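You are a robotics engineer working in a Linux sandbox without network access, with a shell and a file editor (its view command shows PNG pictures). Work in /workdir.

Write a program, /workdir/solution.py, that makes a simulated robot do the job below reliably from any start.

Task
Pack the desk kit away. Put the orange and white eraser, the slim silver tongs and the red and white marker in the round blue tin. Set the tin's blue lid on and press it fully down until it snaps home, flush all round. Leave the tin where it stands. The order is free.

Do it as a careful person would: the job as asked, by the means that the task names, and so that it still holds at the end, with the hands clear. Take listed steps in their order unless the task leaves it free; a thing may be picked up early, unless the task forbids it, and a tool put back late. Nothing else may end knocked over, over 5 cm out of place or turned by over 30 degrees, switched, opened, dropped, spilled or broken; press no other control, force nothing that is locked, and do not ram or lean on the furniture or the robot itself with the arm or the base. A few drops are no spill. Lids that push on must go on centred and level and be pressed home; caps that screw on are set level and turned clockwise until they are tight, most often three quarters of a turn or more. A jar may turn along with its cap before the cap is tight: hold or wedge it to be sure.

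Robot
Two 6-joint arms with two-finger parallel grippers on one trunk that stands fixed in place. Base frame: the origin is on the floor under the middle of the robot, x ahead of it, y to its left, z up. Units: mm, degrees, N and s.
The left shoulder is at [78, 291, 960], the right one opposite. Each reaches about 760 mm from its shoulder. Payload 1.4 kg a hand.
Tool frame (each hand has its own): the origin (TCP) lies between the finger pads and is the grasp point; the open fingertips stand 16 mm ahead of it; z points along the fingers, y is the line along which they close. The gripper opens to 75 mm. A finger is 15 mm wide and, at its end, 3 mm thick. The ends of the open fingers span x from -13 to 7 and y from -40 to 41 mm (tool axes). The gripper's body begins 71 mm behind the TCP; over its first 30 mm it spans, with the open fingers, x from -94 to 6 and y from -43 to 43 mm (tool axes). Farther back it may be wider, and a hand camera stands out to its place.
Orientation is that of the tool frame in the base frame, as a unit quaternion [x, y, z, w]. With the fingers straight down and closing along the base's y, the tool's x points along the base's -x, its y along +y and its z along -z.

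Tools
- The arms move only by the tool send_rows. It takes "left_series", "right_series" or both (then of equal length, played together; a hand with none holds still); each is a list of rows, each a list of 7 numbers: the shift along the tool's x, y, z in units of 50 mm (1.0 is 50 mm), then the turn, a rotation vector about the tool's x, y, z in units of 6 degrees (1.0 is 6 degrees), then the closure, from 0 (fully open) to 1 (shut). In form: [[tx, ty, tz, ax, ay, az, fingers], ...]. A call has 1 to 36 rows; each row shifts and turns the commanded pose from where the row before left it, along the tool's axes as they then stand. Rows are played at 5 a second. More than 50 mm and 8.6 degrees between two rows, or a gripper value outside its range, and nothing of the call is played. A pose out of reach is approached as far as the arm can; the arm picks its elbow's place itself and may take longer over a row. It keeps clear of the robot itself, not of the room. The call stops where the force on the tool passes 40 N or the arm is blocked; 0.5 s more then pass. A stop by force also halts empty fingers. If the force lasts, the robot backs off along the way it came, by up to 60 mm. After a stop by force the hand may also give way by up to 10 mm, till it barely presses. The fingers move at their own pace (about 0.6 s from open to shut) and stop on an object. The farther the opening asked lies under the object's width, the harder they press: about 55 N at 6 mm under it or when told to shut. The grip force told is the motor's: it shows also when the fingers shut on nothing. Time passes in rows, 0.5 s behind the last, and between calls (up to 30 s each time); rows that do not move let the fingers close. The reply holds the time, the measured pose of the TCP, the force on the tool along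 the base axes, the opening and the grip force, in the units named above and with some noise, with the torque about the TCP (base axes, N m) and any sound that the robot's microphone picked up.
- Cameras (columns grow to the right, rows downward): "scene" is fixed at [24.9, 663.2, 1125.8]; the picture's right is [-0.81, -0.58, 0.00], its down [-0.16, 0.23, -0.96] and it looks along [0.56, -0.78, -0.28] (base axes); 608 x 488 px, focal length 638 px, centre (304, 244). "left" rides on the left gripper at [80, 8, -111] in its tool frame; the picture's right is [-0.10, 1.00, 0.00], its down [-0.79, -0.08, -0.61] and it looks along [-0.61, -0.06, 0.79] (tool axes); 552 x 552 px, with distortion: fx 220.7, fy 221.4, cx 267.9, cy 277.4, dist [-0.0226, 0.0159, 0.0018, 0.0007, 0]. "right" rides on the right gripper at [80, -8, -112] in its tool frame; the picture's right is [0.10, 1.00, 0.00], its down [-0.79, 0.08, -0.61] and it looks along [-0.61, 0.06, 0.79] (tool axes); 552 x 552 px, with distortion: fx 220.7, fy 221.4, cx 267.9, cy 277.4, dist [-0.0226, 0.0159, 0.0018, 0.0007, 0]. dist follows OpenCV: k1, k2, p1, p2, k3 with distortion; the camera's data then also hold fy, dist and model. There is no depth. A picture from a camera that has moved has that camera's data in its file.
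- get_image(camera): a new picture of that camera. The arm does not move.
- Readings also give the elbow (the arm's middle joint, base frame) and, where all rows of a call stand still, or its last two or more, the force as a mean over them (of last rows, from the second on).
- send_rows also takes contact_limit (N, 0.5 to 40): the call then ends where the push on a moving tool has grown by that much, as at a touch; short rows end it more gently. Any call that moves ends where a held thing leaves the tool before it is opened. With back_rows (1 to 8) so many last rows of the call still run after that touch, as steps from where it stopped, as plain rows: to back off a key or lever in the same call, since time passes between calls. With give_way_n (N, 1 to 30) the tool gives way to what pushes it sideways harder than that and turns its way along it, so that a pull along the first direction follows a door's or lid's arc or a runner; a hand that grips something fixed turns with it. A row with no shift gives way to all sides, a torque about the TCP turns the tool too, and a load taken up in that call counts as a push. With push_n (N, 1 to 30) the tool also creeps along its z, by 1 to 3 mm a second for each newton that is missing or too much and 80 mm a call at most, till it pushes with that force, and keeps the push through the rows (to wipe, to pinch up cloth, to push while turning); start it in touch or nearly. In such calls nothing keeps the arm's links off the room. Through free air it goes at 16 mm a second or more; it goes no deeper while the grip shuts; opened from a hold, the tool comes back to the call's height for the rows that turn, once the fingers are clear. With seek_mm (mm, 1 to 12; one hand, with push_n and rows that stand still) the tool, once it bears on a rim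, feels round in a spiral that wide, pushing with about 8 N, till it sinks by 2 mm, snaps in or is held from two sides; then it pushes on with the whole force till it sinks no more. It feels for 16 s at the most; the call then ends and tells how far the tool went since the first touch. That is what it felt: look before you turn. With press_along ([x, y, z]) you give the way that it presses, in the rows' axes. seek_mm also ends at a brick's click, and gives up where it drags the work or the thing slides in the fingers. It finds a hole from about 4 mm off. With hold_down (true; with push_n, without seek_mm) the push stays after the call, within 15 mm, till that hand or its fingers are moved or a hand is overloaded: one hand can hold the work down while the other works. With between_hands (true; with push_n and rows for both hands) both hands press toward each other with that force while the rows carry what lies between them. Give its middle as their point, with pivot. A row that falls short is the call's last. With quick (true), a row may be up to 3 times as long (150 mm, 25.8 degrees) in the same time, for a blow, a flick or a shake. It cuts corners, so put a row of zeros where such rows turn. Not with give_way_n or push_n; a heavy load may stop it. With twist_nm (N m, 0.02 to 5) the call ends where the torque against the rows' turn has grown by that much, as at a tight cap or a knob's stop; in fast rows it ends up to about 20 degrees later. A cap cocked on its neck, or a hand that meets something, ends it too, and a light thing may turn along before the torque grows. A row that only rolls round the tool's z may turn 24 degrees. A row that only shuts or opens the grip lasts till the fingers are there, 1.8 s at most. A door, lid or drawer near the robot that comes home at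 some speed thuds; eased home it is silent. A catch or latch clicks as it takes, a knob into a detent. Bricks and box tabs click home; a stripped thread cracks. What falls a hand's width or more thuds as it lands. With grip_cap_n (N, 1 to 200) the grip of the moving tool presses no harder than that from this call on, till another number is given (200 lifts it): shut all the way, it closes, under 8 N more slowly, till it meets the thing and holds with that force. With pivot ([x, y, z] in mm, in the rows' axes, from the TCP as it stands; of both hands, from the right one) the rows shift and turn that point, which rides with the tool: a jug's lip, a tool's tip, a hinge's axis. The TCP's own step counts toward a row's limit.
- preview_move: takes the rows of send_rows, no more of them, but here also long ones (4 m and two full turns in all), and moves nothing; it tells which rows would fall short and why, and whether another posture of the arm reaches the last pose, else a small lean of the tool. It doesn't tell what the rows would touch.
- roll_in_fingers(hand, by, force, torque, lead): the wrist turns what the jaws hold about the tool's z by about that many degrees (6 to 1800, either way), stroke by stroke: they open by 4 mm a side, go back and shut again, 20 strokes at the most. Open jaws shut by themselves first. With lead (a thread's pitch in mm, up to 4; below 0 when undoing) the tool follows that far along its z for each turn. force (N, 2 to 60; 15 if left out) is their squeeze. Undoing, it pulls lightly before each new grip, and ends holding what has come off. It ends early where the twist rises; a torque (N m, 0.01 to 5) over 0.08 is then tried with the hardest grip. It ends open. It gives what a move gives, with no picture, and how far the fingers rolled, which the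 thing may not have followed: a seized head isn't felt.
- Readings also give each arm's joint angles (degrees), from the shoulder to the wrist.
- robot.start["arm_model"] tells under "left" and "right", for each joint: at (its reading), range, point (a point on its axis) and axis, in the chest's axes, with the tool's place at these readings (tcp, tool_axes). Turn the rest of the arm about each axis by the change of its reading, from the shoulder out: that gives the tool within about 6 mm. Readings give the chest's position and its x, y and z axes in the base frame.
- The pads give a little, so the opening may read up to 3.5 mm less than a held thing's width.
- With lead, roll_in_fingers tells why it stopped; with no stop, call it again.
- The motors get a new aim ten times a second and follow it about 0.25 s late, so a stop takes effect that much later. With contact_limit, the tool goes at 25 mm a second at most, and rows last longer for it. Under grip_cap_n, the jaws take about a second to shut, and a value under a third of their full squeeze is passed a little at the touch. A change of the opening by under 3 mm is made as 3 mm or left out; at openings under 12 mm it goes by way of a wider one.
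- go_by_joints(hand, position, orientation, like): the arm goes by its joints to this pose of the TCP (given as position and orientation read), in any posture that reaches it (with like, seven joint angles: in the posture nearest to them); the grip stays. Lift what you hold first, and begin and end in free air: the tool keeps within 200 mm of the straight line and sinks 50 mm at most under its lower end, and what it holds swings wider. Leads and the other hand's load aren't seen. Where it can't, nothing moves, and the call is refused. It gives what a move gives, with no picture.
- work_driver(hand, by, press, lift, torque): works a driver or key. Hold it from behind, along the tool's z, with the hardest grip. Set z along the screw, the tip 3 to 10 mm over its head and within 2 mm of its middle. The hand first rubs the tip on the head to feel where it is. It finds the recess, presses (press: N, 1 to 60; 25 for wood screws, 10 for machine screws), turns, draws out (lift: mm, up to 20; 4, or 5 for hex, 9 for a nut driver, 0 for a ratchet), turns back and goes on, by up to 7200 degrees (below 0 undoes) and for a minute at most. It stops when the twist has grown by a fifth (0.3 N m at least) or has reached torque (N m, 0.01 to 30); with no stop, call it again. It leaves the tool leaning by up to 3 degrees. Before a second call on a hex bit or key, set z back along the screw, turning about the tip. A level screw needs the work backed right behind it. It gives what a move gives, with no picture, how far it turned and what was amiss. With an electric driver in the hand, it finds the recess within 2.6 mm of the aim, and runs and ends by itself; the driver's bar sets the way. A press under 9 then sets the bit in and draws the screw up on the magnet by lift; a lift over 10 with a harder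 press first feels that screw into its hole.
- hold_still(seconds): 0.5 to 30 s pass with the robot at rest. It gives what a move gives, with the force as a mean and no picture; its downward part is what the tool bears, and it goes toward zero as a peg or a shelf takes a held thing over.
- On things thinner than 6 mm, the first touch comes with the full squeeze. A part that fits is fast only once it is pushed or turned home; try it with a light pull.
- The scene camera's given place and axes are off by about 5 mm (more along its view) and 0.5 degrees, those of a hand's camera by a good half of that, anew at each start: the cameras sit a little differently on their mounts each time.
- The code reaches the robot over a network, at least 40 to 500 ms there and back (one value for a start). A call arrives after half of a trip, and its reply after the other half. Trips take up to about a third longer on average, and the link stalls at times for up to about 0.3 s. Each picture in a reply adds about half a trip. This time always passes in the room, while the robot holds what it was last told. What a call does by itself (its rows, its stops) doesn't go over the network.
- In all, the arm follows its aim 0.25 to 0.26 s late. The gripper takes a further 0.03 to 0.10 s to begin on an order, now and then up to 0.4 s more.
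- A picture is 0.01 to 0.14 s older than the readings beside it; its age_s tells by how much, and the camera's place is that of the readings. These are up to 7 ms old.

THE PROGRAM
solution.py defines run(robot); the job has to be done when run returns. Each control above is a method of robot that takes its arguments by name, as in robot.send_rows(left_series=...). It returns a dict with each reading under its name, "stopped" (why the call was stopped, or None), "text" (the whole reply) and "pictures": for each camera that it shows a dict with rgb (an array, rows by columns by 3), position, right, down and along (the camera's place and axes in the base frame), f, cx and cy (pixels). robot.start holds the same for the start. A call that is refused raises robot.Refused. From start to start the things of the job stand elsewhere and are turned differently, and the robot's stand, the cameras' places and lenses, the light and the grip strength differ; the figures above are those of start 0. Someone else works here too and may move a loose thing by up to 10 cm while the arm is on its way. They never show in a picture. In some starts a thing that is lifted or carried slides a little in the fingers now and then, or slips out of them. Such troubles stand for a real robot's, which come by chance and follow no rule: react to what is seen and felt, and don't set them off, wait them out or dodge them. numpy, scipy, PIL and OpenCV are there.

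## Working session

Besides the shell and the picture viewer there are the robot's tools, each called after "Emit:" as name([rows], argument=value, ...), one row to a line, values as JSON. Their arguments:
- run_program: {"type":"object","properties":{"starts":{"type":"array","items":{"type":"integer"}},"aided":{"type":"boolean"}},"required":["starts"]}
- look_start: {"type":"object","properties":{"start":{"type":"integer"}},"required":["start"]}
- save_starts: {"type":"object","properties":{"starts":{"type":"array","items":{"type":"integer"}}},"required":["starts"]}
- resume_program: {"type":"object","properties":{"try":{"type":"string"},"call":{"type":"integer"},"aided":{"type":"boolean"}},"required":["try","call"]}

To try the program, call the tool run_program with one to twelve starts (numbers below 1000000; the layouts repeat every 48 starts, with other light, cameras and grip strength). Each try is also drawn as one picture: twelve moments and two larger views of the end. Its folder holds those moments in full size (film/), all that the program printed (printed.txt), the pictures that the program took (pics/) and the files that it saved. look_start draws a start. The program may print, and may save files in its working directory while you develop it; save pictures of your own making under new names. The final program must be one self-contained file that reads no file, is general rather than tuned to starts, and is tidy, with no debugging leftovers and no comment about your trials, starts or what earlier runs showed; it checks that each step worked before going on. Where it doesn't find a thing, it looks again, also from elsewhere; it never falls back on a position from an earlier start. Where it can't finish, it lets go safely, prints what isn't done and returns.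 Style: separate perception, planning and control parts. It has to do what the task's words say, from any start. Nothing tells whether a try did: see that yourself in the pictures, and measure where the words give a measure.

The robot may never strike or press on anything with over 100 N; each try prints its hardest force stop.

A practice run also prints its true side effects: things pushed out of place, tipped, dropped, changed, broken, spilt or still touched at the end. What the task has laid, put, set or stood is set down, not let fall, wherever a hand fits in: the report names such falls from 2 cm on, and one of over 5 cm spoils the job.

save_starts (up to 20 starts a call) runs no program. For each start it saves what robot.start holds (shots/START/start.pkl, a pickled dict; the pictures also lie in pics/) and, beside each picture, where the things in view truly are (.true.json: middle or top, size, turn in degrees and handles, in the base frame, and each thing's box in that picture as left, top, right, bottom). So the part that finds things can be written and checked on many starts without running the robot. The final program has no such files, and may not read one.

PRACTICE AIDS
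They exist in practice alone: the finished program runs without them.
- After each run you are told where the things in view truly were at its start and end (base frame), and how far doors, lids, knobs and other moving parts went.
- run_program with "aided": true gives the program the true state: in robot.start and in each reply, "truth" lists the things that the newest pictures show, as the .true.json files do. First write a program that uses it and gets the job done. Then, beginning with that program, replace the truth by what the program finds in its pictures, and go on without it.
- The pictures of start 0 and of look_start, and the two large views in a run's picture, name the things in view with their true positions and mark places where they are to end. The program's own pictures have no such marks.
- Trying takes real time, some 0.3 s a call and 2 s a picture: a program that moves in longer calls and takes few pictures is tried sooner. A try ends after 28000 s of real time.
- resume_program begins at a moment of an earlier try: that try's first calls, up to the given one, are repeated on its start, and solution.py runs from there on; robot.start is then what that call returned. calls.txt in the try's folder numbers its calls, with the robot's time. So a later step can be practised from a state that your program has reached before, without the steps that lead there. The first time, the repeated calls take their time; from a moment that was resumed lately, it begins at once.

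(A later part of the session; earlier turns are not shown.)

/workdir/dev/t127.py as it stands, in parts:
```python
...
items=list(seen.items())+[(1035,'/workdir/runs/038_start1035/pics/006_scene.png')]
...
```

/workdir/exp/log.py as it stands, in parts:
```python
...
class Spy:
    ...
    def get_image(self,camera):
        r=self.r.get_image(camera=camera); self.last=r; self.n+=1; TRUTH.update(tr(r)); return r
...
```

View /workdir/runs/063_start1196/film.png

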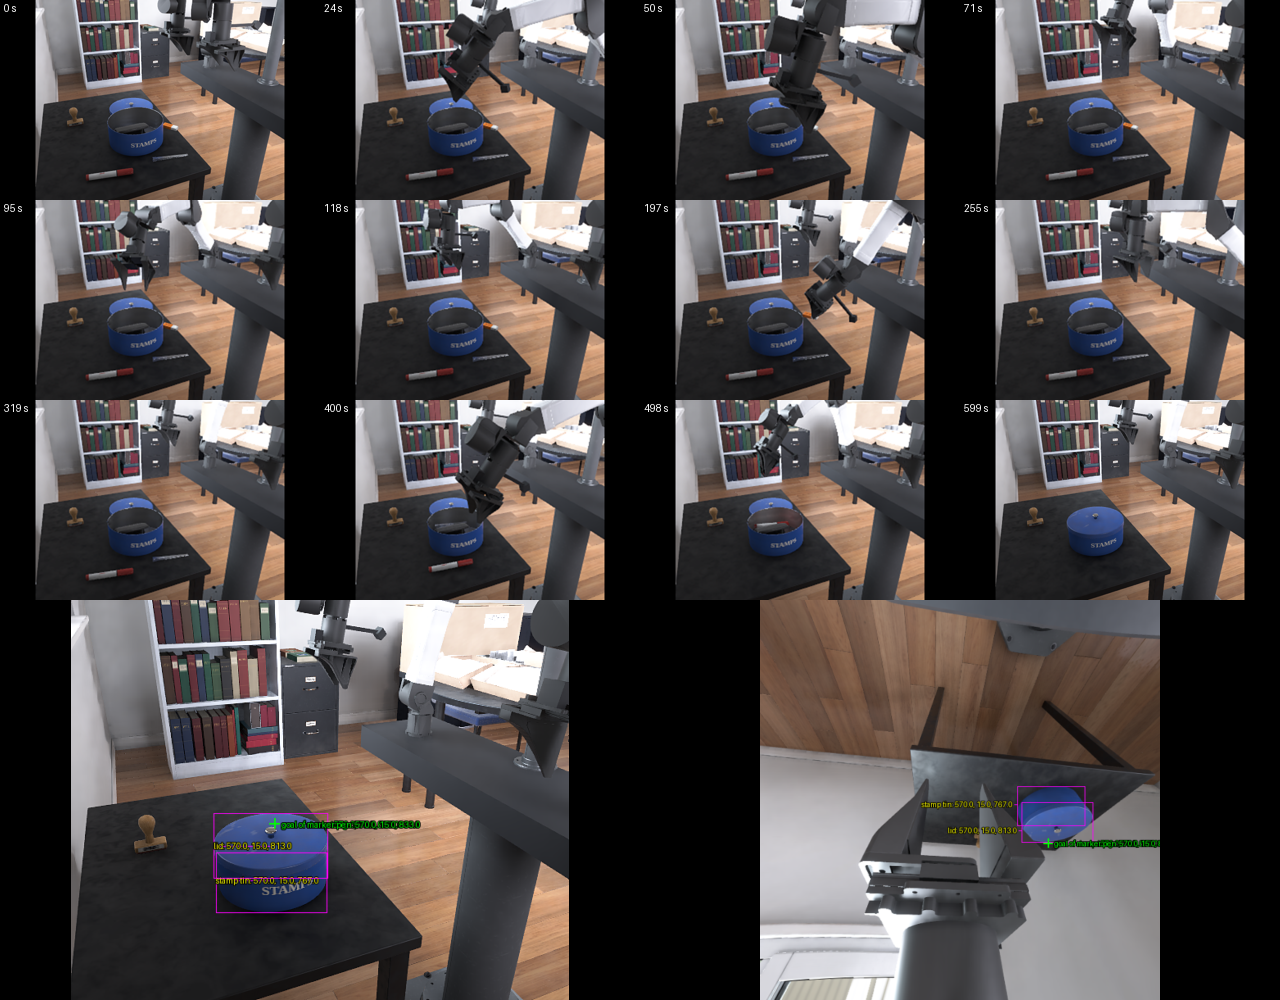

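```bash
cd /workdir && cat runs/063_start1196/printed.txt; cut -c1-200 runs/063_start1196/calls.txt | head -130; ls runs/063_start1196/pics | grep png | tr '\n' ' '
```

```text
eraser: it slipped out of the fingers
lid: it slipped out of the fingers
Done: the three things are in the tin and its lid is home.
1 2.9 s send_rows
2 4.0 s send_rows
3 7.2 s send_rows
4 8.3 s send_rows
5 8.8 s get_image
6 14.0 s send_rows
7 15.3 s send_rows
8 15.8 s get_image
9 19.1 s send_rows
10 20.3 s send_rows
11 20.7 s get_image
12 24.4 s send_rows
13 25.5 s send_rows
14 25.9 s get_image
15 28.2 s send_rows
16 29.3 s send_rows
17 29.7 s get_image
18 32.3 s send_rows
19 33.4 s send_rows
20 33.8 s get_image
21 37.1 s send_rows
22 38.2 s send_rows
23 38.6 s get_image
24 42.0 s send_rows
25 43.0 s send_rows
26 43.5 s get_image
27 50.5 s send_rows
28 51.5 s send_rows
29 52.0 s get_image
30 54.4 s send_rows
31 55.5 s send_rows
32 55.9 s get_image
33 59.1 s send_rows
34 60.2 s send_rows
35 60.6 s get_image
36 65.0 s send_rows
37 66.1 s send_rows
38 70.4 s send_rows
39 71.5 s send_rows
40 71.8 s get_image
41 76.5 s send_rows
42 77.7 s send_rows
43 78.1 s get_image
44 81.5 s send_rows
45 82.6 s send_rows
46 83.0 s get_image
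47 86.4 s send_rows
48 87.5 s send_rows
49 88.0 s get_image
50 90.8 s send_rows
51 92.0 s send_rows
52 92.5 s get_image
53 95.3 s send_rows
54 96.4 s send_rows
55 96.8 s get_image
56 99.7 s send_rows
57 100.8 s send_rows
58 101.2 s get_image
59 104.9 s send_rows
60 106.1 s send_rows
61 106.5 s get_image
62 111.9 s send_rows
63 113.0 s send_rows
64 113.4 s get_image
65 116.5 s send_rows
66 117.7 s send_rows
67 118.1 s get_image
68 134.5 s send_rows
69 135.7 s send_rows
70 140.5 s send_rows
71 141.6 s send_rows
72 142.0 s get_image
73 146.9 s send_rows
74 148.0 s send_rows
75 148.5 s get_image
76 177.3 s send_rows
77 181.3 s send_rows
78 182.4 s send_rows
79 182.8 s get_image
80 185.8 s send_rows
81 186.9 s send_rows
82 188.1 s send_rows
83 190.5 s send_rows
84 192.2 s send_rows
85 193.2 s send_rows
86 194.8 s send_rows
87 197.2 s send_rows
88 201.7 s send_rows
89 203.8 s send_rows
90 205.0 s send_rows
91 206.8 s send_rows
92 208.7 s send_rows
93 211.9 s send_rows
94 213.1 s send_rows
95 213.5 s get_image
96 217.9 s send_rows
97 219.0 s send_rows
98 219.4 s get_image
99 226.1 s send_rows
100 227.2 s send_rows
101 231.0 s send_rows
102 232.1 s send_rows
103 232.5 s get_image
104 235.3 s send_rows
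105 236.5 s send_rows
106 236.8 s get_image
107 241.6 s send_rows
108 242.8 s send_rows
109 246.4 s send_rows
110 247.5 s send_rows
111 247.9 s get_image
112 250.3 s send_rows
113 251.4 s send_rows
114 251.8 s get_image
115 255.0 s send_rows
116 256.1 s send_rows
117 256.5 s get_image
118 260.8 s send_rows
119 261.9 s send_rows
120 266.3 s send_rows
121 267.4 s send_rows
122 267.8 s get_image
123 270.8 s send_rows
124 271.9 s send_rows
125 272.4 s get_image
126 278.1 s send_rows
127 279.1 s send_rows
128 282.7 s send_rows
129 283.7 s send_rows
130 284.1 s get_image
000_left.png 000_right.png 000_scene.png 006_left.png 010_left.png 014_left.png 018_left.png 021_left.png 025_left.png 029_left.png 033_left.png 037_left.png 041_left.png 044_left.png 052_right.png 056_right.png 060_right.png 063_right.png 067_right.png 071_right.png 075_right.png 079_right.png 083_right.png 086_right.png 094_left.png 097_left.png 102_left.png 121_left.png 124_left.png 130_right.png 133_right.png 139_left.png 142_left.png 146_left.png 151_right.png 155_right.png 160_left.png 164_left.png 167_left.png 173_right.png 176_right.png 183_left.png 208_left.png 212_left.png 216_left.png 219_left.png 223_left.png 227_left.png 252_left.png 255_left.png 262_right.png 278_right.png 281_right.png 284_right.png 288_right.png 323_left.png 327_left.png 330_left.png 
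```

```bash
cd /workdir && wc -l src/*.py && sed -n 1480,1992p solution.py
```

```text
  274 src/a_geometry.py
  228 src/b_tin.py
  380 src/c_things.py
   91 src/d_paths.py
  416 src/e_plans.py
  201 src/f_hand.py
  451 src/g_job.py
 2041 total
        poses = self.arm.tool(np.vstack([self.aim, aims]))
        rows, last = [], poses[0]
        for pose, following in zip(poses[1:], [*poses[2:], None]):
            if following is not None:
                shift, rotation = difference(last, following)
                if norm(shift) < step and norm(rotation) < min(8., step / 3):
                    continue
            shift, rotation = difference(last, pose)
            parts = int(max(norm(shift) / (1.6 * step), norm(rotation) / 8.4)) + 1
            rows += [(turn(-rotation * i / parts) @ shift / parts, rotation / parts) for i in range(parts)]
            last = pose
        self.aim = aims[-1]
        return all(self._send(rows[first:first + 36]) for first in range(0, len(rows), 36))

    def _follow(self, path, step):
        """Leads the joints through these readings, `step` mm a row; tells whether it went all the way."""
        aims = [self._aim_for(q) + self._lead_for(q - before) for before, q in zip([self.q, *path], path)]
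        return self._play(np.array(aims), step)

    def _check_aim(self):
        """At rest in free air the joints stand near their aim; if they seem not to, the aim was mistaken."""
        expected = self._aim_for(self.q) + self.lead
        if np.any(np.abs(self.aim - expected) > self.FRICTION + 1.5):
            self.aim = expected

    def stay(self, count=1, **options):
        self._send([(np.zeros(3), np.zeros(3))] * count, **options)

    def miss(self, goal):
        return goal[:3, 3] - self.pose[:3, 3]

    def straight(self, goal, step):
        self._follow(self.arm.readings_for(line(self.pose, goal, min(step, 8.)), self.play), step)

    def rise(self, by):
        self.straight(within_reach(self.arm, shifted(self.pose, by * UP)), 14.)

    def travel(self, goal, height):
        """Goes to a pose over everything that is lower than `height`, and comes to rest."""
        for _ in range(2):
            self._check_aim()
            if self._follow(overhead_path(self.arm, self.pose, goal, self.points, height), 30.):
                break
            if self.stopped:
                raise Trouble(f'the {self.side} arm was stopped on its way ({self.stopped})')
        self.stay()
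        self._check_aim()

    def settle(self, goal):
        """Goes to a pose in free air and corrects what friction and load leave of the way."""
        self.straight(goal, 10.)
        for _ in range(4):
            miss = norm(self.miss(goal) * [1, 1, .6])
            if miss > 20:
                raise Trouble(f'the {self.side} hand did not get to its place')
            if miss < 2:
                break
            move, before = joint_step(self.arm, self.q, self.pose, goal), self.q
            if not self._play((self.aim + 1.15 * move)[None], 30.):
                return
            self._lead_for(self.q - before)
        self.droop += .5 * np.clip(self.aim - self._aim_for(self.q) - self.lead, -1, 1)

    def touch_down(self, goal, beyond):
        """Comes down gently on a pose, aiming a little beyond it, and further if the joints stick above it."""
        self.settle(shifted(goal, 12 * UP))
        for further in (0, 5, 10):
            before = self.miss(goal)[2]
            self.straight(shifted(goal, -(beyond + further) * UP), GENTLE)
            if self.miss(goal)[2] > -2.5 or self.miss(goal)[2] < before + 1.2:
                break

    def drag(self, goal, force):
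        """Bears down on what it touches with about this force on the way to the goal."""
        self.weight = -force
        self.straight(self.pose, 6.)
        self.straight(goal, 4.)
        self.weight = 0.

    def press(self, force):
        """Leans on what it touches with about this force, straight down."""
        self._play((self._aim_for(self.q) + force * self.arm.yielding(self.q))[None], 10.)
        self.stay(2)

    def set_opening(self, opening):
        self.closure = float(np.clip(1 - opening / FULL_OPENING, 0, 1))
        self.stay(3, grip_cap_n=200)

    def grip(self, least, most):
        """Shuts the fingers; tells whether they stopped between these openings."""
        self.set_opening(0.)
        self.stay()
        self.taken_at = self.pose
        return least < self.opening < most

    def let_go(self, opening):
        self.load, self.weight = NOTHING, 0.
        self.set_opening(opening)
        self.stay()

    def look(self):
        camera = develop(self.robot.get_image(camera=self.side)['pictures'][self.side])
        self.q = self.arm.joints(camera.pose @ inverse(self.mount))
        blank_hand(camera, shifted(self.mount, self.arm.mount_shift), self.opening)
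        return View(camera, self.arm, self.q, self.play, self.mount)


# ======================================================================================
# The job
# ======================================================================================

# Views are given by distance, tilt, swing and spin. Between them, those of the tin turn every joint.
TIN_VIEWS = [(330, 15, 0, 10), (330, 35, -50, -35), (260, 30, 0, -65), (240, 40, -25, -10),
             (230, 45, 0, 0), (220, 40, 25, 20), (330, 35, 50, 35), (260, 30, 0, 65)]
INSIDE_VIEWS = [(230, 25, 0, -60), (230, 25, 0, 60)]
THING_VIEWS = [(320, 5, 0, -25), (320, 5, 0, 25)]
LID_VIEWS = [(300, 35, -45, -30), (280, 25, 0, 0), (300, 35, 45, 30)]
# Views of the table: the direction from the tin (0 is away from the robot), how far out, and spin.
TABLE_VIEWS = {'left': [(80, 250, 0), (125, 260, 20), (180, 190, -20)], 'right': [(180, 190, 20), (-110, 245, 0)]}
FIRST_DOUBT = 25.                       # of the tin's place as it is seen from afar
SURE = .5
TRIES = 9
LID_WEIGHT = 1.2
CARRYING_GRIP = 12.                     # a hard grip would shoot out a light thing that slides
LEAST_DEPTH = 32.                       # under the rim, before a thing that goes to the tin's floor is let go


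class Job:
    """The steps of the job, each with its own check."""

    def __init__(self, robot):
        self.robot = robot
        self.hands = [Hand(robot, side) for side in ('left', 'right')]
        self.desk = None
        self.contents = None            # the last maps of the tin's inside
        self.place = None               # where the thing in work was last known to be

    # Looking

    def make_way_for(self, hand):
        for other in self.hands:
            if other is not hand and not other.rests:
                other.travel(rest_pose(other.arm), self.desk.safe_height + 15)
                if not other.rests:
                    raise Trouble(f'the {other.side} hand did not get out of the way')

    def look_at(self, hand, target, distance, tilt, swing, spin):
        self.make_way_for(hand)
        pose = viewpoint(hand.arm, target, distance, tilt, swing, spin)
        hand.travel(raised(hand.arm, pose, hand.points, self.desk.safe_height + 15), self.desk.safe_height + 10)
        return hand.look()

    def views_of(self, target, wishes, hand=None):
        hand = hand or min(self.hands, key=lambda hand: norm(target - hand.arm.base))
        return [self.look_at(hand, target, *wish).placed() for wish in wishes]

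    def survey(self, hands, spin_by=0.):
        foot = self.desk.rim - TIN_HEIGHT * UP
        return [self.look_at(hand, foot + out * heading(bearing(foot) + way), 330, 5, 0, spin + spin_by).placed()
                for hand in hands for way, out, spin in TABLE_VIEWS[hand.side]]

    def first_pictures(self):
        """Pictures to find the tin in, each with how many degrees its camera may be off."""
        yield develop(self.robot.start['pictures']['scene']), 3.
        for hand in self.hands:
            hand.travel(rest_pose(hand.arm), 0.)
        yield develop(self.robot.get_image(camera='scene')['pictures']['scene']), 3.
        for hand in self.hands:
            ahead = rest_pose(hand.arm)[:3, 3] + [120, 0, 0]
            for azimuth in (-30., 0., 35.):
                hand.travel(frame(hand_axes(azimuth * hand.arm.sign, 40.), ahead), 0.)
                yield hand.look().placed(), 6.

    def find_tin(self):
        """Roughly the middle of the tin's rim."""
        for camera, degrees in self.first_pictures():
            rim = search_tin(camera)
            if rim is not None and trace_rim(camera, rim, degrees):
                return rim
        raise Trouble('the open tin is not to be seen')

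    def calibrate(self, hand, doubt):
        """Learns the arm's errors, and the rim's place within `doubt`, from views of the rim; returns the views."""
        views, sightings, first_rim = [], {}, self.desk.rim

        def sight(index, degrees):
            traced = trace_rim(views[index].placed(), self.desk.rim, degrees)
            if traced:
                sightings[index] = views[index], traced[0]

        def fit():
            while sightings:
                self.desk.rim, misfits = calibrate(hand.arm, list(sightings.values()), first_rim, doubt)
                if misfits.max() < 1:
                    return
                del sightings[list(sightings)[misfits.argmax()]]

        for further, spin_by in ((0, 0), (40, 12)):
            for distance, tilt, swing, spin in TIN_VIEWS:
                views.append(self.look_at(hand, self.desk.rim, distance + further, tilt, swing, spin + spin_by))
                sight(len(views) - 1, 9. if sightings else 15.)
                fit()
            hand.arm.mount_shift = mount_shift(views)
            fit()
            for index in range(len(views)):
                sight(index, 4.)
            fit()
            if len(sightings) >= 6:
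                return [view.placed() for view in views]
        raise Trouble(f'the {hand.side} camera does not show the rim well enough')

    def learn_the_desk(self):
        desk = self.desk = Desk(self.find_tin(), things={})
        of_tin, of_table = [], []
        for hand in self.hands:
            of_tin += self.calibrate(hand, 0. if of_tin else FIRST_DOUBT)
            of_table += self.survey([hand])
        desk.punch_yaw = punch_yaw(of_tin, desk.rim)
        for kind in KINDS:
            thing, sureness = search_thing(of_table, desk, kind, desk.rim, 480)
            if sureness > SURE:
                desk.things[kind] = thing
        lid, sureness = search_lid(of_table, desk, lid_poses(desk, desk.rim, 450))
        if sureness > SURE:
            desk.lid = fit_edges(of_table, desk.rim, LID_SECTIONS, lid, (22, 22, 0, 0, 0, 0))[0]
        self.contents = self.look_into_tin()

    def follow_tin(self, *sightings):
        """Takes note if the rim has shifted by every sighting of it."""
        rims = [rim for rim in sightings if rim is not None]
        if rims and min(norm(rims - self.desk.rim)) > 2.5:
            self.desk.rim = np.mean(rims, 0)

    def look_into_tin(self):
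        cameras = self.views_of(self.desk.rim - 20 * UP, INSIDE_VIEWS, self.hands[0])
        self.follow_tin(*(rim_in(camera, self.desk.rim) for camera in cameras))
        return [tin_contents(camera, self.desk.rim) for camera in cameras]

    def is_in_tin(self, kind):
        contents = self.look_into_tin()
        seen = any(shows_in_tin(kind, *maps) for maps in zip(self.contents, contents))
        if seen:
            self.contents = contents
        return seen

    def search_near(self, kind, place):
        """The thing as it lies on the table near this place, or None."""
        if place is None:
            return None
        near = np.r_[place[:2], self.desk.table]
        thing, sureness = search_thing(self.views_of(near, THING_VIEWS), self.desk, kind, near, 220)
        return thing if sureness > SURE else None

    def search_widely(self, kind):
        """The thing as it lies anywhere on the table, or None. A second round looks from elsewhere."""
        for spin_by in (0., -40.):
            guess, sureness = search_thing(self.survey(self.hands, spin_by), self.desk, kind, self.desk.rim, 480)
            thing = sureness > .3 and self.search_near(kind, guess.centre)
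            if thing:
                return thing
        return None

    def find(self, kind):
        """The thing as it lies on the table; None if it shows in the tin, or went into it and shows nowhere else."""
        shows = self.is_in_tin(kind)
        thing = self.search_near(kind, self.place) or (None if shows else self.search_widely(kind))
        went_in = self.place is not None and norm((self.place - self.desk.rim)[:2]) < TIN_RADIUS
        if not (thing or shows or went_in):
            raise Trouble('it is nowhere to be seen')
        return thing

    def pictures_for_lid(self):
        """Pictures to search in, with where and how widely: around the last place, all over, and from elsewhere."""
        if self.place is not None:
            near = np.r_[self.place[:2], self.desk.table]
            yield self.views_of(near, LID_VIEWS), near, 220
        for spin_by in (0., -40.):
            yield self.survey(self.hands, spin_by), self.desk.rim, 480

    def locate_lid(self):
        """Finds how the lid lies, whether on the table or on the tin."""
        desk = self.desk
        for cameras, around, reach in self.pictures_for_lid():
            lid, sureness = search_lid(cameras, desk, lid_poses(desk, around, reach))
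            if sureness > SURE:
                if norm((lid[:3, 3] - around)[:2]) > 90 or len(cameras) > len(LID_VIEWS):
                    cameras = self.views_of(lid[:3, 3], LID_VIEWS)
                    lid = search_lid(cameras, desk, lid_poses(desk, lid[:3, 3], 50))[0]
                if norm((lid[:3, 3] - desk.rim)[:2]) < TIN_RADIUS / 2:
                    self.follow_tin(rim_by_foot(cameras, desk.rim))
                desk.lid = fit_lid(cameras, desk, lid)
                self.place = desk.lid[:3, 3]
                return
        raise Trouble('it is not to be seen')

    # Packing

    def choose_grasp(self, thing):
        """The best hand and grasp for packing a thing, and how hard it is to take; no hand if neither can."""
        plans = []
        for hand in sorted(self.hands, key=lambda hand: norm(thing.centre - hand.arm.base)):
            plans.append((hand, *plan_packing(hand.arm, self.desk, thing)))
            if cost_of(plans[-1]) < EASY:
                break
        hand, grasp, cost = min(plans, key=cost_of)
        return (hand, grasp, grasp_cost([hand.arm], self.desk, thing)) if cost < INFEASIBLE else (None, None, cost)

    def hover(self, hand, goal, opening):
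        """Brings the hand just above a goal and returns what its camera shows from there."""
        self.make_way_for(hand)
        hand.set_opening(opening)
        hand.travel(hover_pose(hand.arm, self.desk, goal, opening), self.desk.safe_height)
        return hand.look().placed()

    def lift_clear(self, hand):
        hand.rise(max(self.desk.safe_height - lowest(hand.pose, hand.points), 40))
        hand.set_opening(FULL_OPENING)

    def shift(self, thing, cost_as_it_lies):
        """Shifts a thing with a fingertip if that makes it easier to take; tells whether it has set about it."""
        arm, goal, stroke, cost = plan_shifting([hand.arm for hand in self.hands], self.desk, thing)
        if cost > cost_as_it_lies:
            return False
        hand = next(hand for hand in self.hands if hand.arm is arm)
        seen = recheck(self.hover(hand, goal, FULL_OPENING), self.desk, thing)
        if seen:
            goal = seen.pose @ inverse(thing.pose) @ goal
            hand.set_opening(0.)
            hand.touch_down(goal, 3)
            hand.drag(shifted(goal, stroke), 2.)
            self.lift_clear(hand)
        return True

    def approach(self, thing):
        """Brings a hand just above a thing; returns the hand, its grasp and the thing as it now lies."""
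        confirmed = False
        for look in range(6):
            self.place = thing.centre
            hand, grasp, cost = self.choose_grasp(thing)
            if not (look < 4 and cost > EASY and self.shift(thing, cost)):
                if hand is None:
                    raise Trouble('neither hand can take it')
                seen = recheck(self.hover(hand, grasp.pose(thing)[0], grasp.opening(thing)[0]), self.desk, thing)
                if seen or confirmed:
                    return hand, grasp, seen or thing
            before, thing = thing, self.search_near(thing.kind, thing.centre)
            if thing is None:
                break
            confirmed = thing.matches(before)
        raise Trouble('it does not lie where it was seen')

    def take(self, hand, grasp, thing):
        """Lifts a thing off the table and returns its pose in the tool's axes."""
        kind, goal = thing.kind, grasp.pose(thing)[0]
        hand.touch_down(goal, 8 if kind is TONGS else 4)
        if hand.miss(goal)[2] < -6:
            raise Trouble('the fingers did not get down to it')
        if not hand.grip(*grasp.grip_range(thing)):
            raise Trouble('the fingers did not close on it')
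        holding = grasp.holding(thing)[0]
        hand.stay(grip_cap_n=CARRYING_GRIP)
        hand.load = carry(holding, kind.points)
        hand.rise(50)
        return holding

    def lay_in_tin(self, hand, kind, holding):
        """Lowers what the hand holds into the tin until it bears on something, and lets go."""
        desk = self.desk
        goal, cost, air = plan_release(hand.arm, desk, kind, holding, hand.opening)
        if cost > INFEASIBLE:
            raise Trouble('it cannot be laid in the tin as it is held')
        hand.travel(raised(hand.arm, goal, hand.points, desk.rim[2] + 20), desk.safe_height)
        hand.settle(shifted(goal, 22 * UP))
        for depth in np.arange(-6., air + 22, 8):
            aim = shifted(goal, -depth * UP)
            hand.straight(aim, GENTLE)
            if hand.miss(aim)[2] < -9:
                break
        planned, reached = (desk.rim[2] - (pose @ holding)[2, 3] for pose in (goal, hand.pose))
        if reached < (0 if kind.slim else min(LEAST_DEPTH, planned - 4)):
            raise Trouble('it did not go far enough down into the tin')
        hand.let_go(max(hand.opening, kind.size[2]) + 9)
        self.place = desk.rim
        self.lift_clear(hand)

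    def pack(self, kind):
        thing = self.desk.things.pop(kind, None) or self.find(kind)
        if thing:
            hand, grasp, thing = self.approach(thing)
            self.lay_in_tin(hand, kind, self.take(hand, grasp, thing))
            if not self.is_in_tin(kind):
                raise Trouble('it does not show in the tin')

    # The lid

    def approach_lid(self, opening):
        """Brings a hand just above the knob; returns the hand and the pose that has the knob between its fingers."""
        desk, confirmed = self.desk, False
        for _ in range(4):
            lid = desk.lid
            self.place = lid[:3, 3]
            hand, goal, cost = min(((hand, *plan_lid(hand.arm, desk, lid)) for hand in self.hands), key=cost_of)
            if cost > INFEASIBLE:
                raise Trouble('neither hand can take it')
            seen = recheck_lid(self.hover(hand, goal, opening), desk, lid)
            if seen is not None or confirmed:
                desk.lid = lid if seen is None else seen
                return hand, shifted(goal, (desk.lid - lid)[:3, 3])
            self.locate_lid()
            confirmed = norm((desk.lid - lid)[:3, 3]) < 8
        raise Trouble('it does not lie where it was seen')

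    def take_lid(self):
        """Lifts the lid by its knob; returns the hand and the lid's pose in the tool's axes."""
        hand, goal = self.approach_lid(KNOB_OPENING)
        hand.settle(shifted(goal, 12 * UP))
        hand.straight(shifted(goal, -2 * UP), GENTLE)
        lid, self.desk.lid = self.desk.lid, None
        if not hand.grip(15, 24):
            raise Trouble('the fingers did not close on the knob')
        holding = inverse(hand.pose) @ lid
        holding[1, 3] -= carry(holding, KNOB_HEIGHT * UP[None])[0, 1]
        hand.load, hand.weight = carry(holding, LID_SECTIONS[0]), LID_WEIGHT
        hand.rise(45)
        return hand, holding

    def set_lid_on(self, hand, holding):
        over, hook, level = lid_way(hand.arm, self.desk.rim, holding)
        hand.travel(within_reach(hand.arm, over[0]), self.desk.rim[2] + 32)
        hand.settle(over[1])
        self.place, hand.weight = self.desk.rim, LID_WEIGHT / 2
        for pose in hook:
            hand.straight(pose, 4)
        hand.weight = 0.
        hand.stay(2, grip_cap_n=4)
        for pose in level:
            hand.straight(pose, 4)
        hand.let_go(PRESS_OPENING)

    def press_home(self, hand, forces):
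        """Presses with the fingertips to both sides of the knob, harder each time, until the lid snaps."""
        for force in forces:
            hand.press(force)
            if hand.heard_snap and force > 6:
                break
        hand.straight(hand.pose, 10)
        hand.set_opening(KNOB_OPENING)
        hand.rise(60)

    def close(self):
        desk = self.desk
        if desk.lid is None:
            self.locate_lid()
        if desk.lid_is_on or any(hand.heard_snap for hand in self.hands):
            hand, goal = self.approach_lid(PRESS_OPENING + 6)
            hand.settle(shifted(goal, 12 * UP))
            hand.straight(shifted(goal, -6 * UP), GENTLE)
            self.press_home(hand, (4, 8, 12, 16, 21))
        else:
            hand, holding = self.take_lid()
            self.set_lid_on(hand, holding)
            self.press_home(hand, (4, 7, 10, 13))
        self.locate_lid()
        if not desk.lid_is_on:
            raise Trouble('it is not flush all round')
        if not any(hand.heard_snap for hand in self.hands):
            raise Trouble('it has not snapped home')

    # The whole

    def free(self, hand):
        """Puts back what the hand still holds, opens it and lifts it clear."""
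        if len(hand.load):
            with suppress(Trouble):
                hand.travel(shifted(hand.taken_at, 15 * UP), self.desk.safe_height)
                hand.straight(shifted(hand.taken_at, -10 * UP), GENTLE)
        if hand.closure == 1:
            hand.let_go(max(hand.opening, 6) + 10)
        if hand.closure > 0:
            self.lift_clear(hand)

    def attempt(self, name, step):
        """Repeats a step until it has worked; tells whether it has."""
        self.place = None
        for _ in range(TRIES):
            try:
                step()
                return True
            except Trouble as trouble:
                print(f'{name}: {trouble}')
                if isinstance(trouble, Slipped):
                    self.place = trouble.place
                for hand in self.hands:
                    with suppress(Trouble):
                        self.free(hand)
        return False

    def run(self):
        """Does the job and returns what is left undone."""
        if not self.attempt('desk', self.learn_the_desk):
            return ['nothing packed', 'lid not home']
        undone = [f'{kind.name} not in the tin' for kind in KINDS
                  if not self.attempt(kind.name, lambda: self.pack(kind))]
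        if undone or not self.attempt('lid', self.close):
            undone.append('lid not home')
        with suppress(Trouble):
            self.make_way_for(None)
        return undone


def run(robot):
    undone = Job(robot).run()
    print('Not done: ' + '; '.join(undone) if undone else 'Done: the three things are in the tin and its lid is home.')
```

```bash
cd /workdir && python3 - <<'E'
from PIL import Image, ImageDraw
import glob,os
d='runs/063_start1196/pics/'
names=['094_left','097_left','102_left','121_left','124_left','130_right','133_right','139_left','142_left','146_left','151_right','155_right','160_left','164_left','167_left','173_right']
W=400
m=Image.new('RGB',(4*W,4*W))
for i,n in enumerate(names):
    im=Image.open(d+n+'.png').convert('RGB').resize((W,W))
    ImageDraw.Draw(im).text((4,4),n,fill='yellow')
    m.paste(im,((i%4)*W,(i//4)*W))
m.save('pics/m1196.png')
E
sed -n 76,175p runs/063_start1196/calls.txt | tr '\n' ';'; ls runs/063_start1196 runs/063_start1196/film
```

```text
76 177.3 s send_rows;77 181.3 s send_rows;78 182.4 s send_rows;79 182.8 s get_image;80 185.8 s send_rows;81 186.9 s send_rows;82 188.1 s send_rows;83 190.5 s send_rows;84 192.2 s send_rows;85 193.2 s send_rows;86 194.8 s send_rows;87 197.2 s send_rows;88 201.7 s send_rows;89 203.8 s send_rows;90 205.0 s send_rows;91 206.8 s send_rows;92 208.7 s send_rows;93 211.9 s send_rows;94 213.1 s send_rows;95 213.5 s get_image;96 217.9 s send_rows;97 219.0 s send_rows;98 219.4 s get_image;99 226.1 s send_rows;100 227.2 s send_rows;101 231.0 s send_rows;102 232.1 s send_rows;103 232.5 s get_image;104 235.3 s send_rows;105 236.5 s send_rows;106 236.8 s get_image;107 241.6 s send_rows;108 242.8 s send_rows;109 246.4 s send_rows;110 247.5 s send_rows;111 247.9 s get_image;112 250.3 s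 send_rows;113 251.4 s send_rows;114 251.8 s get_image;115 255.0 s send_rows;116 256.1 s send_rows;117 256.5 s get_image;118 260.8 s send_rows;119 261.9 s send_rows;120 266.3 s send_rows;121 267.4 s send_rows;122 267.8 s get_image;123 270.8 s send_rows;124 271.9 s send_rows;125 272.4 s get_image;126 278.1 s send_rows;127 279.1 s send_rows;128 282.7 s send_rows;129 283.7 s send_rows;130 284.1 s get_image;131 286.5 s send_rows;132 287.6 s send_rows;133 288.0 s get_image;134 291.1 s send_rows;135 292.1 s send_rows;136 292.5 s get_image;137 297.1 s send_rows;138 298.2 s send_rows;139 302.1 s send_rows;140 303.2 s send_rows;141 303.6 s get_image;142 306.9 s send_rows;143 308.0 s send_rows;144 308.4 s get_image;145 318.8 s send_rows;146 319.9 s send_rows;147 321.8 s send_rows;148 326.0 s send_rows;149 327.1 s send_rows;150 327.4 s get_image;151 330.9 s send_rows;152 332.1 s send_rows;153 334.9 s send_rows;154 336.7 s send_rows;155 337.8 s send_rows;156 339.4 s send_rows;157 341.9 s send_rows;158 347.3 s send_rows;159 348.4 s send_rows;160 350.3 s send_rows;161 351.4 s send_rows;162 352.6 s send_rows;163 355.1 s send_rows;164 356.6 s send_rows;165 358.1 s send_rows;166 360.0 s send_rows;167 362.1 s send_rows;168 363.2 s send_rows;169 366.8 s send_rows;170 368.7 s send_rows;171 372.1 s send_rows;172 373.3 s send_rows;173 373.7 s get_image;174 378.5 s send_rows;175 379.6 s send_rows;runs/063_start1196:
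calls.txt
film
film.png
pics
printed.txt
solution.py

runs/063_start1196/film:
00_0s.png
01_24s.png
02_50s.png
03_71s.png
04_95s.png
05_118s.png
06_197s.png
07_255s.png
08_319s.png
09_400s.png
10_498s.png
11_599s.png
```

View /workdir/pics/m1196.png

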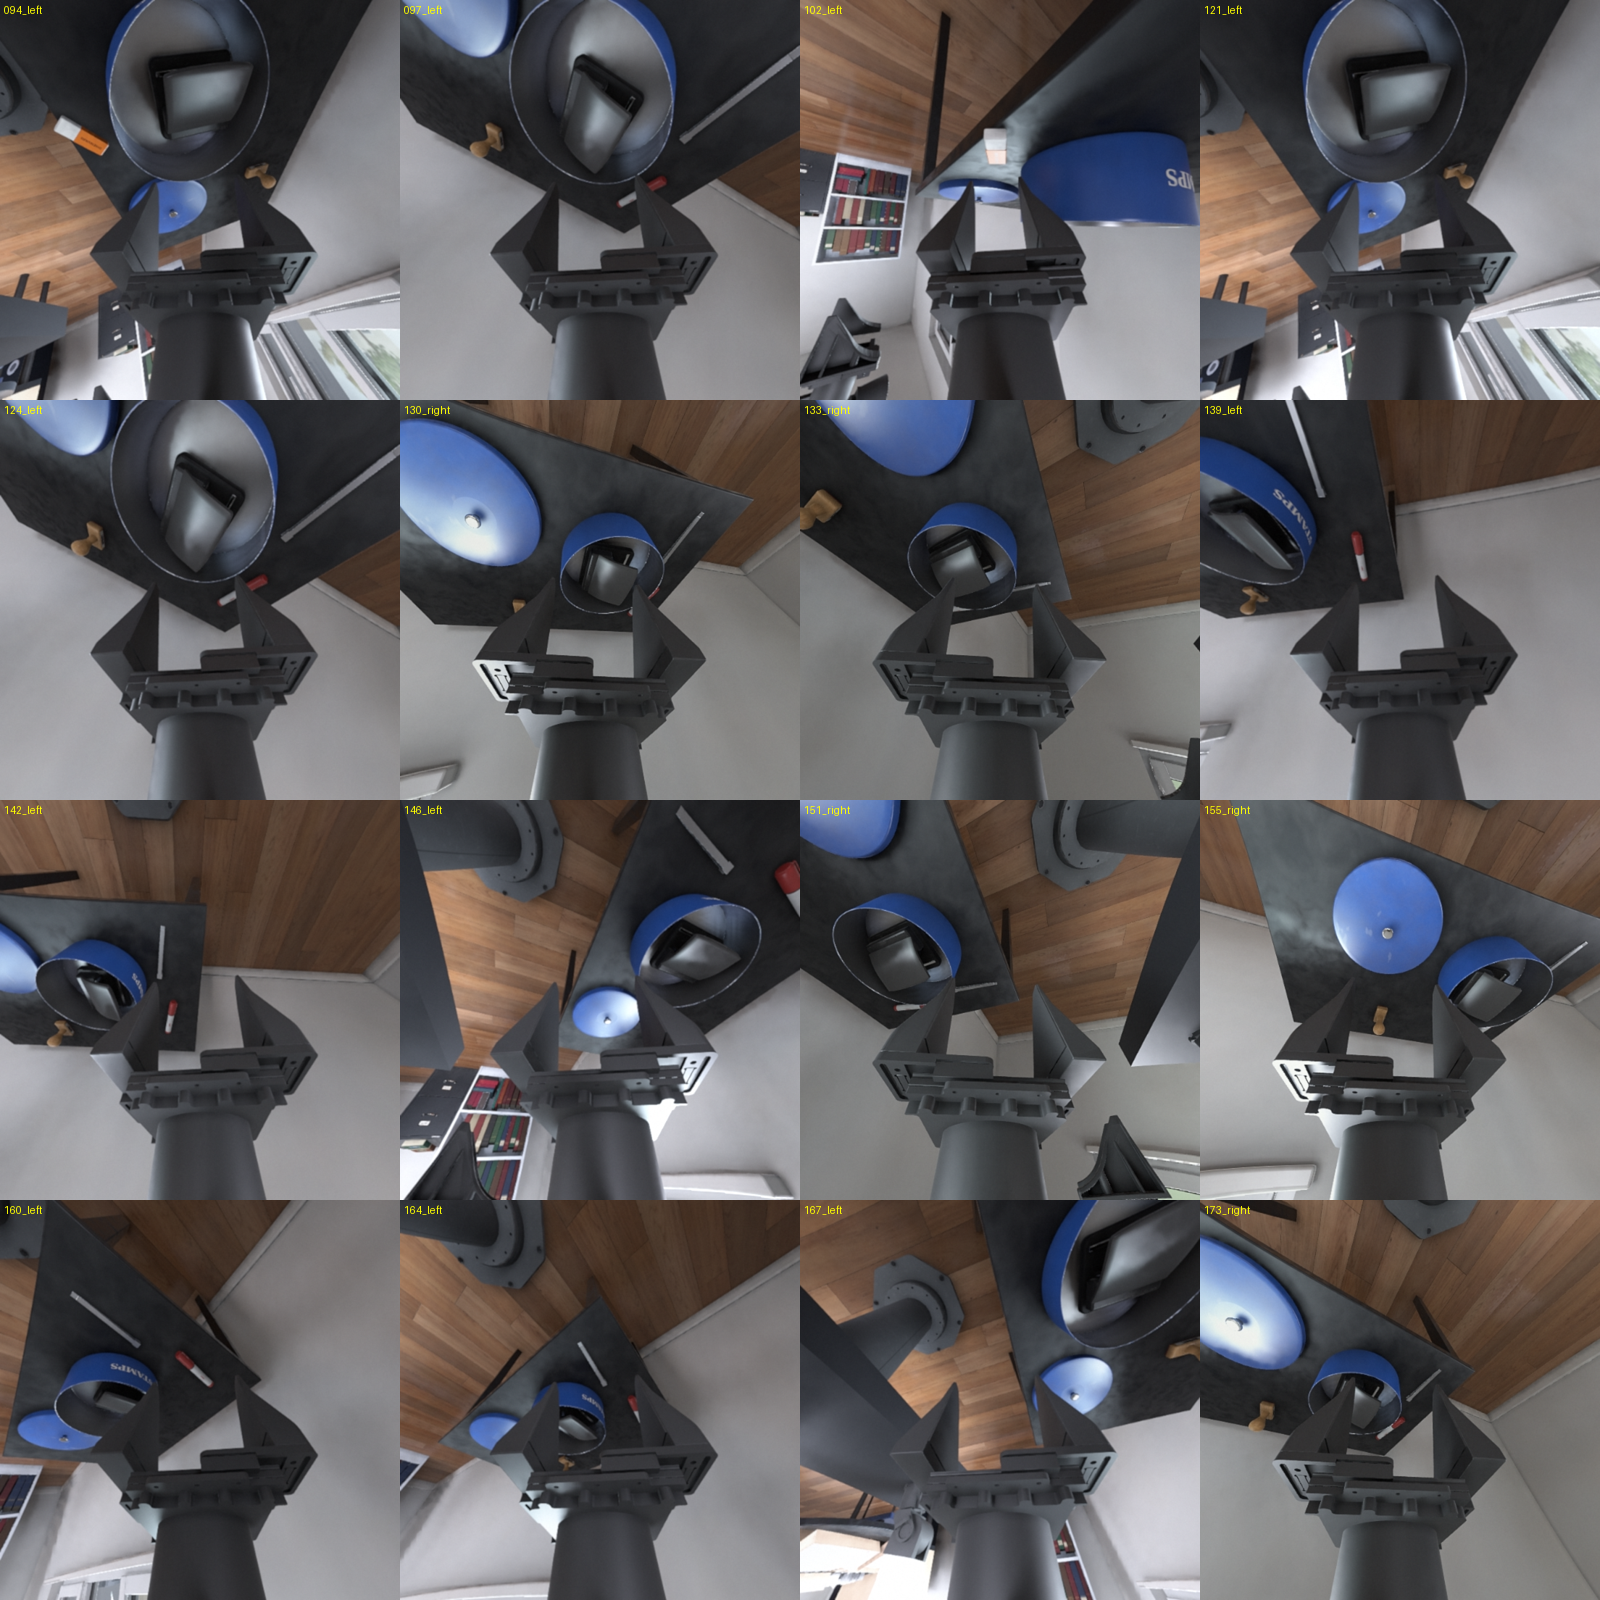

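```bash
cd /workdir && cat src/f_hand.py | sed -n 1,95p; cat exp/log.py; cat exp/e9.py; cat build.sh
```

```text
# ======================================================================================
# Control
# ======================================================================================

NOTHING = np.zeros((0, 3))
GENTLE = 2.5                            # mm a row, on the way to a touch


class Trouble(Exception):
    """A step did not work."""


class Slipped(Trouble):
    """What a hand held has left it at this place."""

    def __init__(self, place):
        super().__init__('it slipped out of the fingers')
        self.place = place


class Hand:
    """Moves one arm to true poses, making up for its joints' friction, and works its gripper and camera."""

    FRICTION = np.array([.15, .75, .4, .22, .25, .17])     # how far each joint trails its aim
    STICKING = np.array([1., 4., 2., 1.5, 2., 1.])       # how fast that turns round with the joint

    def __init__(self, robot, side):
        self.robot, self.side = robot, side
        self.arm = Arm(robot.start, side)
        self._read(robot.start)
        self.mount = inverse(self.arm.tool(self.q)) @ Camera(robot.start['pictures'][side]).pose
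        self.aim = self.q.copy()        # the commanded joint angles
        self.lead = np.zeros(6)         # the part of aim - q that friction takes
        self.droop = np.zeros(6)        # the part that stays whichever way a joint turns
        self.closure = 0.
        self.load = NOTHING             # points of what it holds, in tool axes
        self.weight = 0.
        self.taken_at = None
        self.heard_snap = False

    def _read(self, reply):
        axes = Rotation.from_quat(reply[self.side + '_orientation']).as_matrix()
        self.q = self.arm.joints(frame(axes, reply[self.side + '_position']))
        self.opening = reply[self.side + '_opening']
        self.stopped = reply.get('stopped')

    @property
    def play(self):
        return self.lead / self.FRICTION

    @property
    def pose(self):
        return self.arm.true_tool(self.q, self.play)

    @property
    def points(self):
        return np.vstack([hand_points(self.opening), self.load])

    @property
    def rests(self):
        return norm(self.miss(rest_pose(self.arm))) < 50

    def _aim_for(self, q):
        return q + self.droop - self.weight * self.arm.yielding(q)

    def _lead_for(self, move):
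        self.lead = np.clip(self.lead + self.STICKING * move, -self.FRICTION, self.FRICTION)
        return self.lead

    def _send(self, rows, **options):
        """Plays rows of shift and turn; tells whether they all ran."""
        series = [[*map(float, np.r_[shift / 50, rotation / 6]), self.closure] for shift, rotation in rows]
        try:
            reply = self.robot.send_rows(**{self.side + '_series': series}, **options)
        except self.robot.Refused as refusal:
            self.aim = self._aim_for(self.q)
            raise Trouble(f'a move was refused ({refusal})') from None
        self._read(reply)
        text = reply['text']
        if 'snap' in text or 'pop' in text:
            self.heard_snap = text.rfind('snap') > text.rfind('pop')
        self.arm.berth += 3. * ("the robot's body" in text)
        cut_short = bool(self.stopped) or 'out of reach' in text
        if cut_short:
            self.aim = self._aim_for(self.q)
        if len(self.load) and (self.opening < EMPTY or 'left the tool' in str(self.stopped)):
            self.load, self.weight = NOTHING, 0.
            raise Slipped(self.pose[:3, 3])
        return not cut_short

    def _play(self, aims, step):
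        aims = np.clip(aims, *(self.arm.limits + [1, -1]).T)
        poses = self.arm.tool(np.vstack([self.aim, aims]))

import pickle, time
np.set_printoptions(precision=1, suppress=True, linewidth=200)
LOG=[]; TAG=['']; TRUTH={}; JOB=[]
def tr(r): return {t['name']:t for t in r.get('truth',[])}
class Spy:
    def __init__(self,robot): self.r=robot; self.start=robot.start; self.Refused=robot.Refused; self.last=None; self.n=0; TRUTH.update(tr(robot.start))
    def send_rows(self,**k):
        r=self.r.send_rows(**k); self.time=r['time']
        txt=[l for l in r.get('text','').split('\n') if l and not l.startswith(('left_','right_','chest','time','stops so','left joints','right joints'))]
        self.n+=1
        txt=[l for l in txt if l.strip()]
        if txt or r.get('stopped'): note('   !!',[t[:200] for t in txt])
        return r
    def get_image(self,camera):
        r=self.r.get_image(camera=camera); self.last=r; self.n+=1; TRUTH.update(tr(r)); return r
_look0=Hand.look
def _look(self):
    v=_look0(self); r=self.robot.last
    LOG.append(dict(tag=TAG[0],side=self.side,pic=r['pictures'][self.side],q=v.q,play=v.play,mount=v.mount,opening=self.opening,truth=tr(r),known=dict(TRUTH),time=getattr(self.robot,'time',0)))
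    return v
Hand.look=_look
def dump(job,robot):
    st={k:v for k,v in robot.start.items() if k!='pictures'}
    pickle.dump(dict(log=LOG,punch=job.desk.punch_yaw,start=st,rim=job.desk.rim,scene_pose=None,arms={h.side:(h.arm.errors,h.arm.mount_shift) for h in job.hands}),open('log.pkl','wb'))
NAMES={'eraser':'eraser','marker':'marker pen','tongs':'stamp tongs','lid':'lid'}
def tag(t): TAG[0]=t
OUT=open('log.txt','w',buffering=1)
def note(*a): print(f'[{getattr(JOB[0].robot,"time",0):.0f} #{JOB[0].robot.n}]',*[round(float(x),2) if isinstance(x,(float,np.floating)) else x for x in a],file=OUT)
def off(): return JOB[0].desk.rim-np.r_[TRUTH['stamp tin']['centre'][:2],810.]
LOOKS={'held','near','set','level'}
def check_held(hand,kind,holding,what):
    if what not in LOOKS: return
    tag(what+' '+(kind.name if kind else 'lid')); hand.look()
    n=NAMES[kind.name if kind else 'lid']; t=LOG[-1]['truth'].get(n); P=hand.pose@holding
    LOG[-1].update(holding=holding)
    if not t: return note('   truth: not in view')
    c=P[:3,3]+(17*P[:3,2] if not kind else -2.5*P[:3,2] if kind is TONGS else 0); out=heading(hand.arm.azimuth(c))
    e=np.array(t['centre'])+off()-c; e=np.array([e@out,e@np.cross(UP,out),e[2]])
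    tin=TRUTH['stamp tin']
    note('   truth',TAG[0],'true-model(out,left,up)',e,'tilt',t['tilt'],'model tilt',np.degrees(np.arccos(min(1,abs(P[2,2])))),'z',t['foot_top_z'],*(['rel tin',np.array(t['centre'][:2])-tin['centre'][:2],'tin moved',np.array(tin['centre'][:2])-JOB[1]] if not kind else []))
def check_lying(thing,seen):
    t=LOG[-1]['truth'].get(NAMES[thing.kind.name]); LOG[-1].update(prior=(thing.centre,thing.yaw))
    if t:
        c=np.array(t['centre'])+off(); R=thing.pose[:3,:3]
        note('   truth hover: true-prior',((c-thing.centre)@R)[:2],'true-seen',seen and ((c-seen.centre)@R)[:2])
def check_inside(desk,seen):
    note('   seen in tin',seen)
    for n in ('marker pen','eraser','stamp tongs'):
        t=TRUTH.get(n); 
        if t:
            p=(inverse(desk.punch)@np.r_[np.array(t['centre'])+off(),1])[:3]
            if norm(p[:2])<100: note('   inside',n,p,'yaw',t['yaw'],'tilt',t['tilt'],t['foot_top_z'],'(seen)' if any(n in e['truth'] for e in LOG[-2:]) else '(NOT seen)')
def check_lid(lid):
    t=TRUTH.get('lid'); c=lid[:3,3]+17*lid[:3,2]; LOG[-1].update(lid=lid)
    if t: note('   lid seen',TAG[0],'true-seen',np.array(t['centre'])+off()-c,'tilt',t['tilt'],'seen tilt',np.degrees(np.arccos(lid[2,2])),'z',t['foot_top_z'],'rel tin',np.array(t['centre'][:2])-TRUTH['stamp tin']['centre'][:2])
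def run(robot):
    robot=Spy(robot); j=Job(robot); JOB[:]=[j,np.array(TRUTH['stamp tin']['centre'][:2]) if TRUTH else np.zeros(2)]
    try: print('undone',j.run())
    finally: dump(j,robot)
#!/bin/bash
# build.sh [exp files...] -> solution.py
cd /workdir; cat src/*.py "$@" > solution.py; python3 -m py_compile solution.py && wc -l solution.py
```

```bash
cd /workdir && cp solution.py final_v3.py && cat > exp/peek.py <<'E'
def run(robot):
    s=robot.start
    print({k:v for k,v in s.items() if k.startswith('left_') or k in('stopped','time')})
    print([l for l in s.get('text','').split('\n') if l and not l.startswith(('left_','right_','chest'))])
    for cam in ('scene','left'):
        r=robot.get_image(camera=cam)
        for t in r.get('truth',[]):
            if t['name']=='eraser': print(cam,t)
E
cp exp/peek.py solution.py
```

```text
(no output)
```

Emit:
resume_program(try="063_start1196", call=87, aided=true)

```text
start 1196: the program ran to its end; ended at 199 s after 2 calls; force stops 0; side effects: eraser is still touched; picture: runs/064_start1196/film.png
truly, at the start (base frame, mm): eraser middle [421.0, -11.0, 731.0], turned 128.0 degrees; stamp tin middle [570.0, 15.0, 767.0], turned 180.0 degrees; stamp tongs middle [498.0, 158.0, 726.0], turned 81.0 degrees; marker pen middle [698.0, 169.0, 734.0], turned 170.0 degrees; lid middle [520.0, -225.0, 742.0], turned 180.0 degrees; stamp tongs leg middle [508.0, 156.0, 731.0], turned to -0.0 degrees (shut 0.0, open 4.0); hole punch lever middle [590.0, 25.0, 787.0], turned to -0.0 degrees (shut 0.0, open 16.0); hole punch middle [590.0, 15.0, 748.0], turned 180.0 degrees
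truly, at the end (base frame, mm): eraser middle [421.0, -13.0, 780.0], turned 128.0 degrees; stamp tin middle [570.0, 15.0, 767.0], turned 180.0 degrees; stamp tongs middle [498.0, 158.0, 726.0], turned 81.0 degrees; marker pen middle [698.0, 169.0, 734.0], turned 170.0 degrees; lid middle [520.0, -225.0, 742.0], turned 180.0 degrees; hole punch lever middle [590.0, 25.0, 787.0], turned to -0.0 degrees (shut 0.0, open 16.0); stamp tongs leg middle [508.0, 156.0, 731.0], turned to -0.0 degrees (shut 0.0, open 4.0); hole punch middle [590.0, 15.0, 748.0], turned 180.0 degrees; rubber stamp middle [770.0, -185.0, 764.0], turned 180.0 degrees
truly, parts that move: stamp tongs leg turns from 0 (shut) to 4 (open) degrees: -0 at the start, -0 to -0 on the way, -0 at the end; hole punch lever turns from 0 (shut) to 16 (open) degrees: -0 at the start, -0 to -0 on the way, -0 at the end
{'stopped': None, 'time': 197.2, 'left_position': [405.7, 5.1, 797.4], 'left_orientation': [0.393, 0.837, -0.207, 0.321], 'left_wrist_force': [-0.4, -0.4, -3.2], 'left_torque': [-0.03, -0.07, 0.03], 'left_opening': 21.3, 'left_finger_force': 11.3, 'left_joint angles': [35.7, 30.8, 0.0, 120.6, -14.0, 74.5, -8.5], 'left_elbow': [186.2, 210.1, 1186.9]}
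['time: 197.2', "left joints allow a turn about the tool's z of: [110.0, -130.0]"]
scene {'name': 'eraser', 'centre': [420.0, -13.0, 780.0], 'size': [62.0, 22.0, 12.0], 'yaw': 128.0, 'tilt': 4, 'foot_top_z': [773.0, 787.0]}
left {'name': 'eraser', 'centre': [420.0, -13.0, 780.0], 'size': [62.0, 22.0, 12.0], 'yaw': 128.0, 'tilt': 4, 'foot_top_z': [773.0, 787.0]}
```

Emit:
resume_program(try="063_start1196", call=88, aided=true)

```text
start 1196: the program ran to its end; ended at 204 s after 2 calls; force stops 0; side effects: eraser was dropped, not set down; eraser was let fall 12 cm into its place; picture: runs/065_start1196/film.png
truly, at the start (base frame, mm): eraser middle [421.0, -11.0, 731.0], turned 128.0 degrees; stamp tin middle [570.0, 15.0, 767.0], turned 180.0 degrees; stamp tongs middle [498.0, 158.0, 726.0], turned 81.0 degrees; marker pen middle [698.0, 169.0, 734.0], turned 170.0 degrees; lid middle [520.0, -225.0, 742.0], turned 180.0 degrees; stamp tongs leg middle [508.0, 156.0, 731.0], turned to -0.0 degrees (shut 0.0, open 4.0); hole punch lever middle [590.0, 25.0, 787.0], turned to -0.0 degrees (shut 0.0, open 16.0); hole punch middle [590.0, 15.0, 748.0], turned 180.0 degrees
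truly, at the end (base frame, mm): eraser middle [492.0, -103.0, 731.0], turned -15.0 degrees; stamp tin middle [570.0, 15.0, 767.0], turned 180.0 degrees; stamp tongs middle [498.0, 158.0, 726.0], turned 81.0 degrees; marker pen middle [698.0, 169.0, 734.0], turned 170.0 degrees; lid middle [520.0, -225.0, 742.0], turned 180.0 degrees; hole punch lever middle [590.0, 25.0, 787.0], turned to -0.0 degrees (shut 0.0, open 16.0); hole punch middle [590.0, 15.0, 748.0], turned 180.0 degrees; stamp tongs leg middle [508.0, 156.0, 731.0], turned to -0.0 degrees (shut 0.0, open 4.0); rubber stamp middle [770.0, -185.0, 764.0], turned 180.0 degrees
truly, parts that move: stamp tongs leg turns from 0 (shut) to 4 (open) degrees: -0 at the start, -0 to -0 on the way, -0 at the end; hole punch lever turns from 0 (shut) to 16 (open) degrees: -0 at the start, -0 to -0 on the way, -0 at the end
{'stopped': 'stopped in row 7 (left hand): the held thing left the tool; the commanded pose is now the measured one', 'time': 202.3, 'left_position': [476.7, -27.4, 895.5], 'left_orientation': [0.162, 0.929, -0.213, 0.256], 'left_wrist_force': [0.0, -0.3, 0.2], 'left_torque': [-0.01, 0.02, -0.01], 'left_opening': 0.0, 'left_finger_force': 24.6, 'left_joint angles': [33.6, 35.7, 0.0, 83.4, 23.1, 79.9, 17.2], 'left_elbow': [205.2, 203.1, 1173.9]}
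['time: 202.3', "left joints allow a turn about the tool's z of: [140.0, -100.0]", 'heard: thud', 'stopped in row 7 (left hand): the held thing left the tool; the commanded pose is now the measured one']
scene {'name': 'eraser', 'centre': [492.0, -103.0, 731.0], 'size': [62.0, 22.0, 12.0], 'yaw': -15.0, 'tilt': 180, 'foot_top_z': [725.0, 737.0]}
left {'name': 'eraser', 'centre': [492.0, -103.0, 731.0], 'size': [62.0, 22.0, 12.0], 'yaw': -15.0, 'tilt': 180, 'foot_top_z': [725.0, 737.0]}
```

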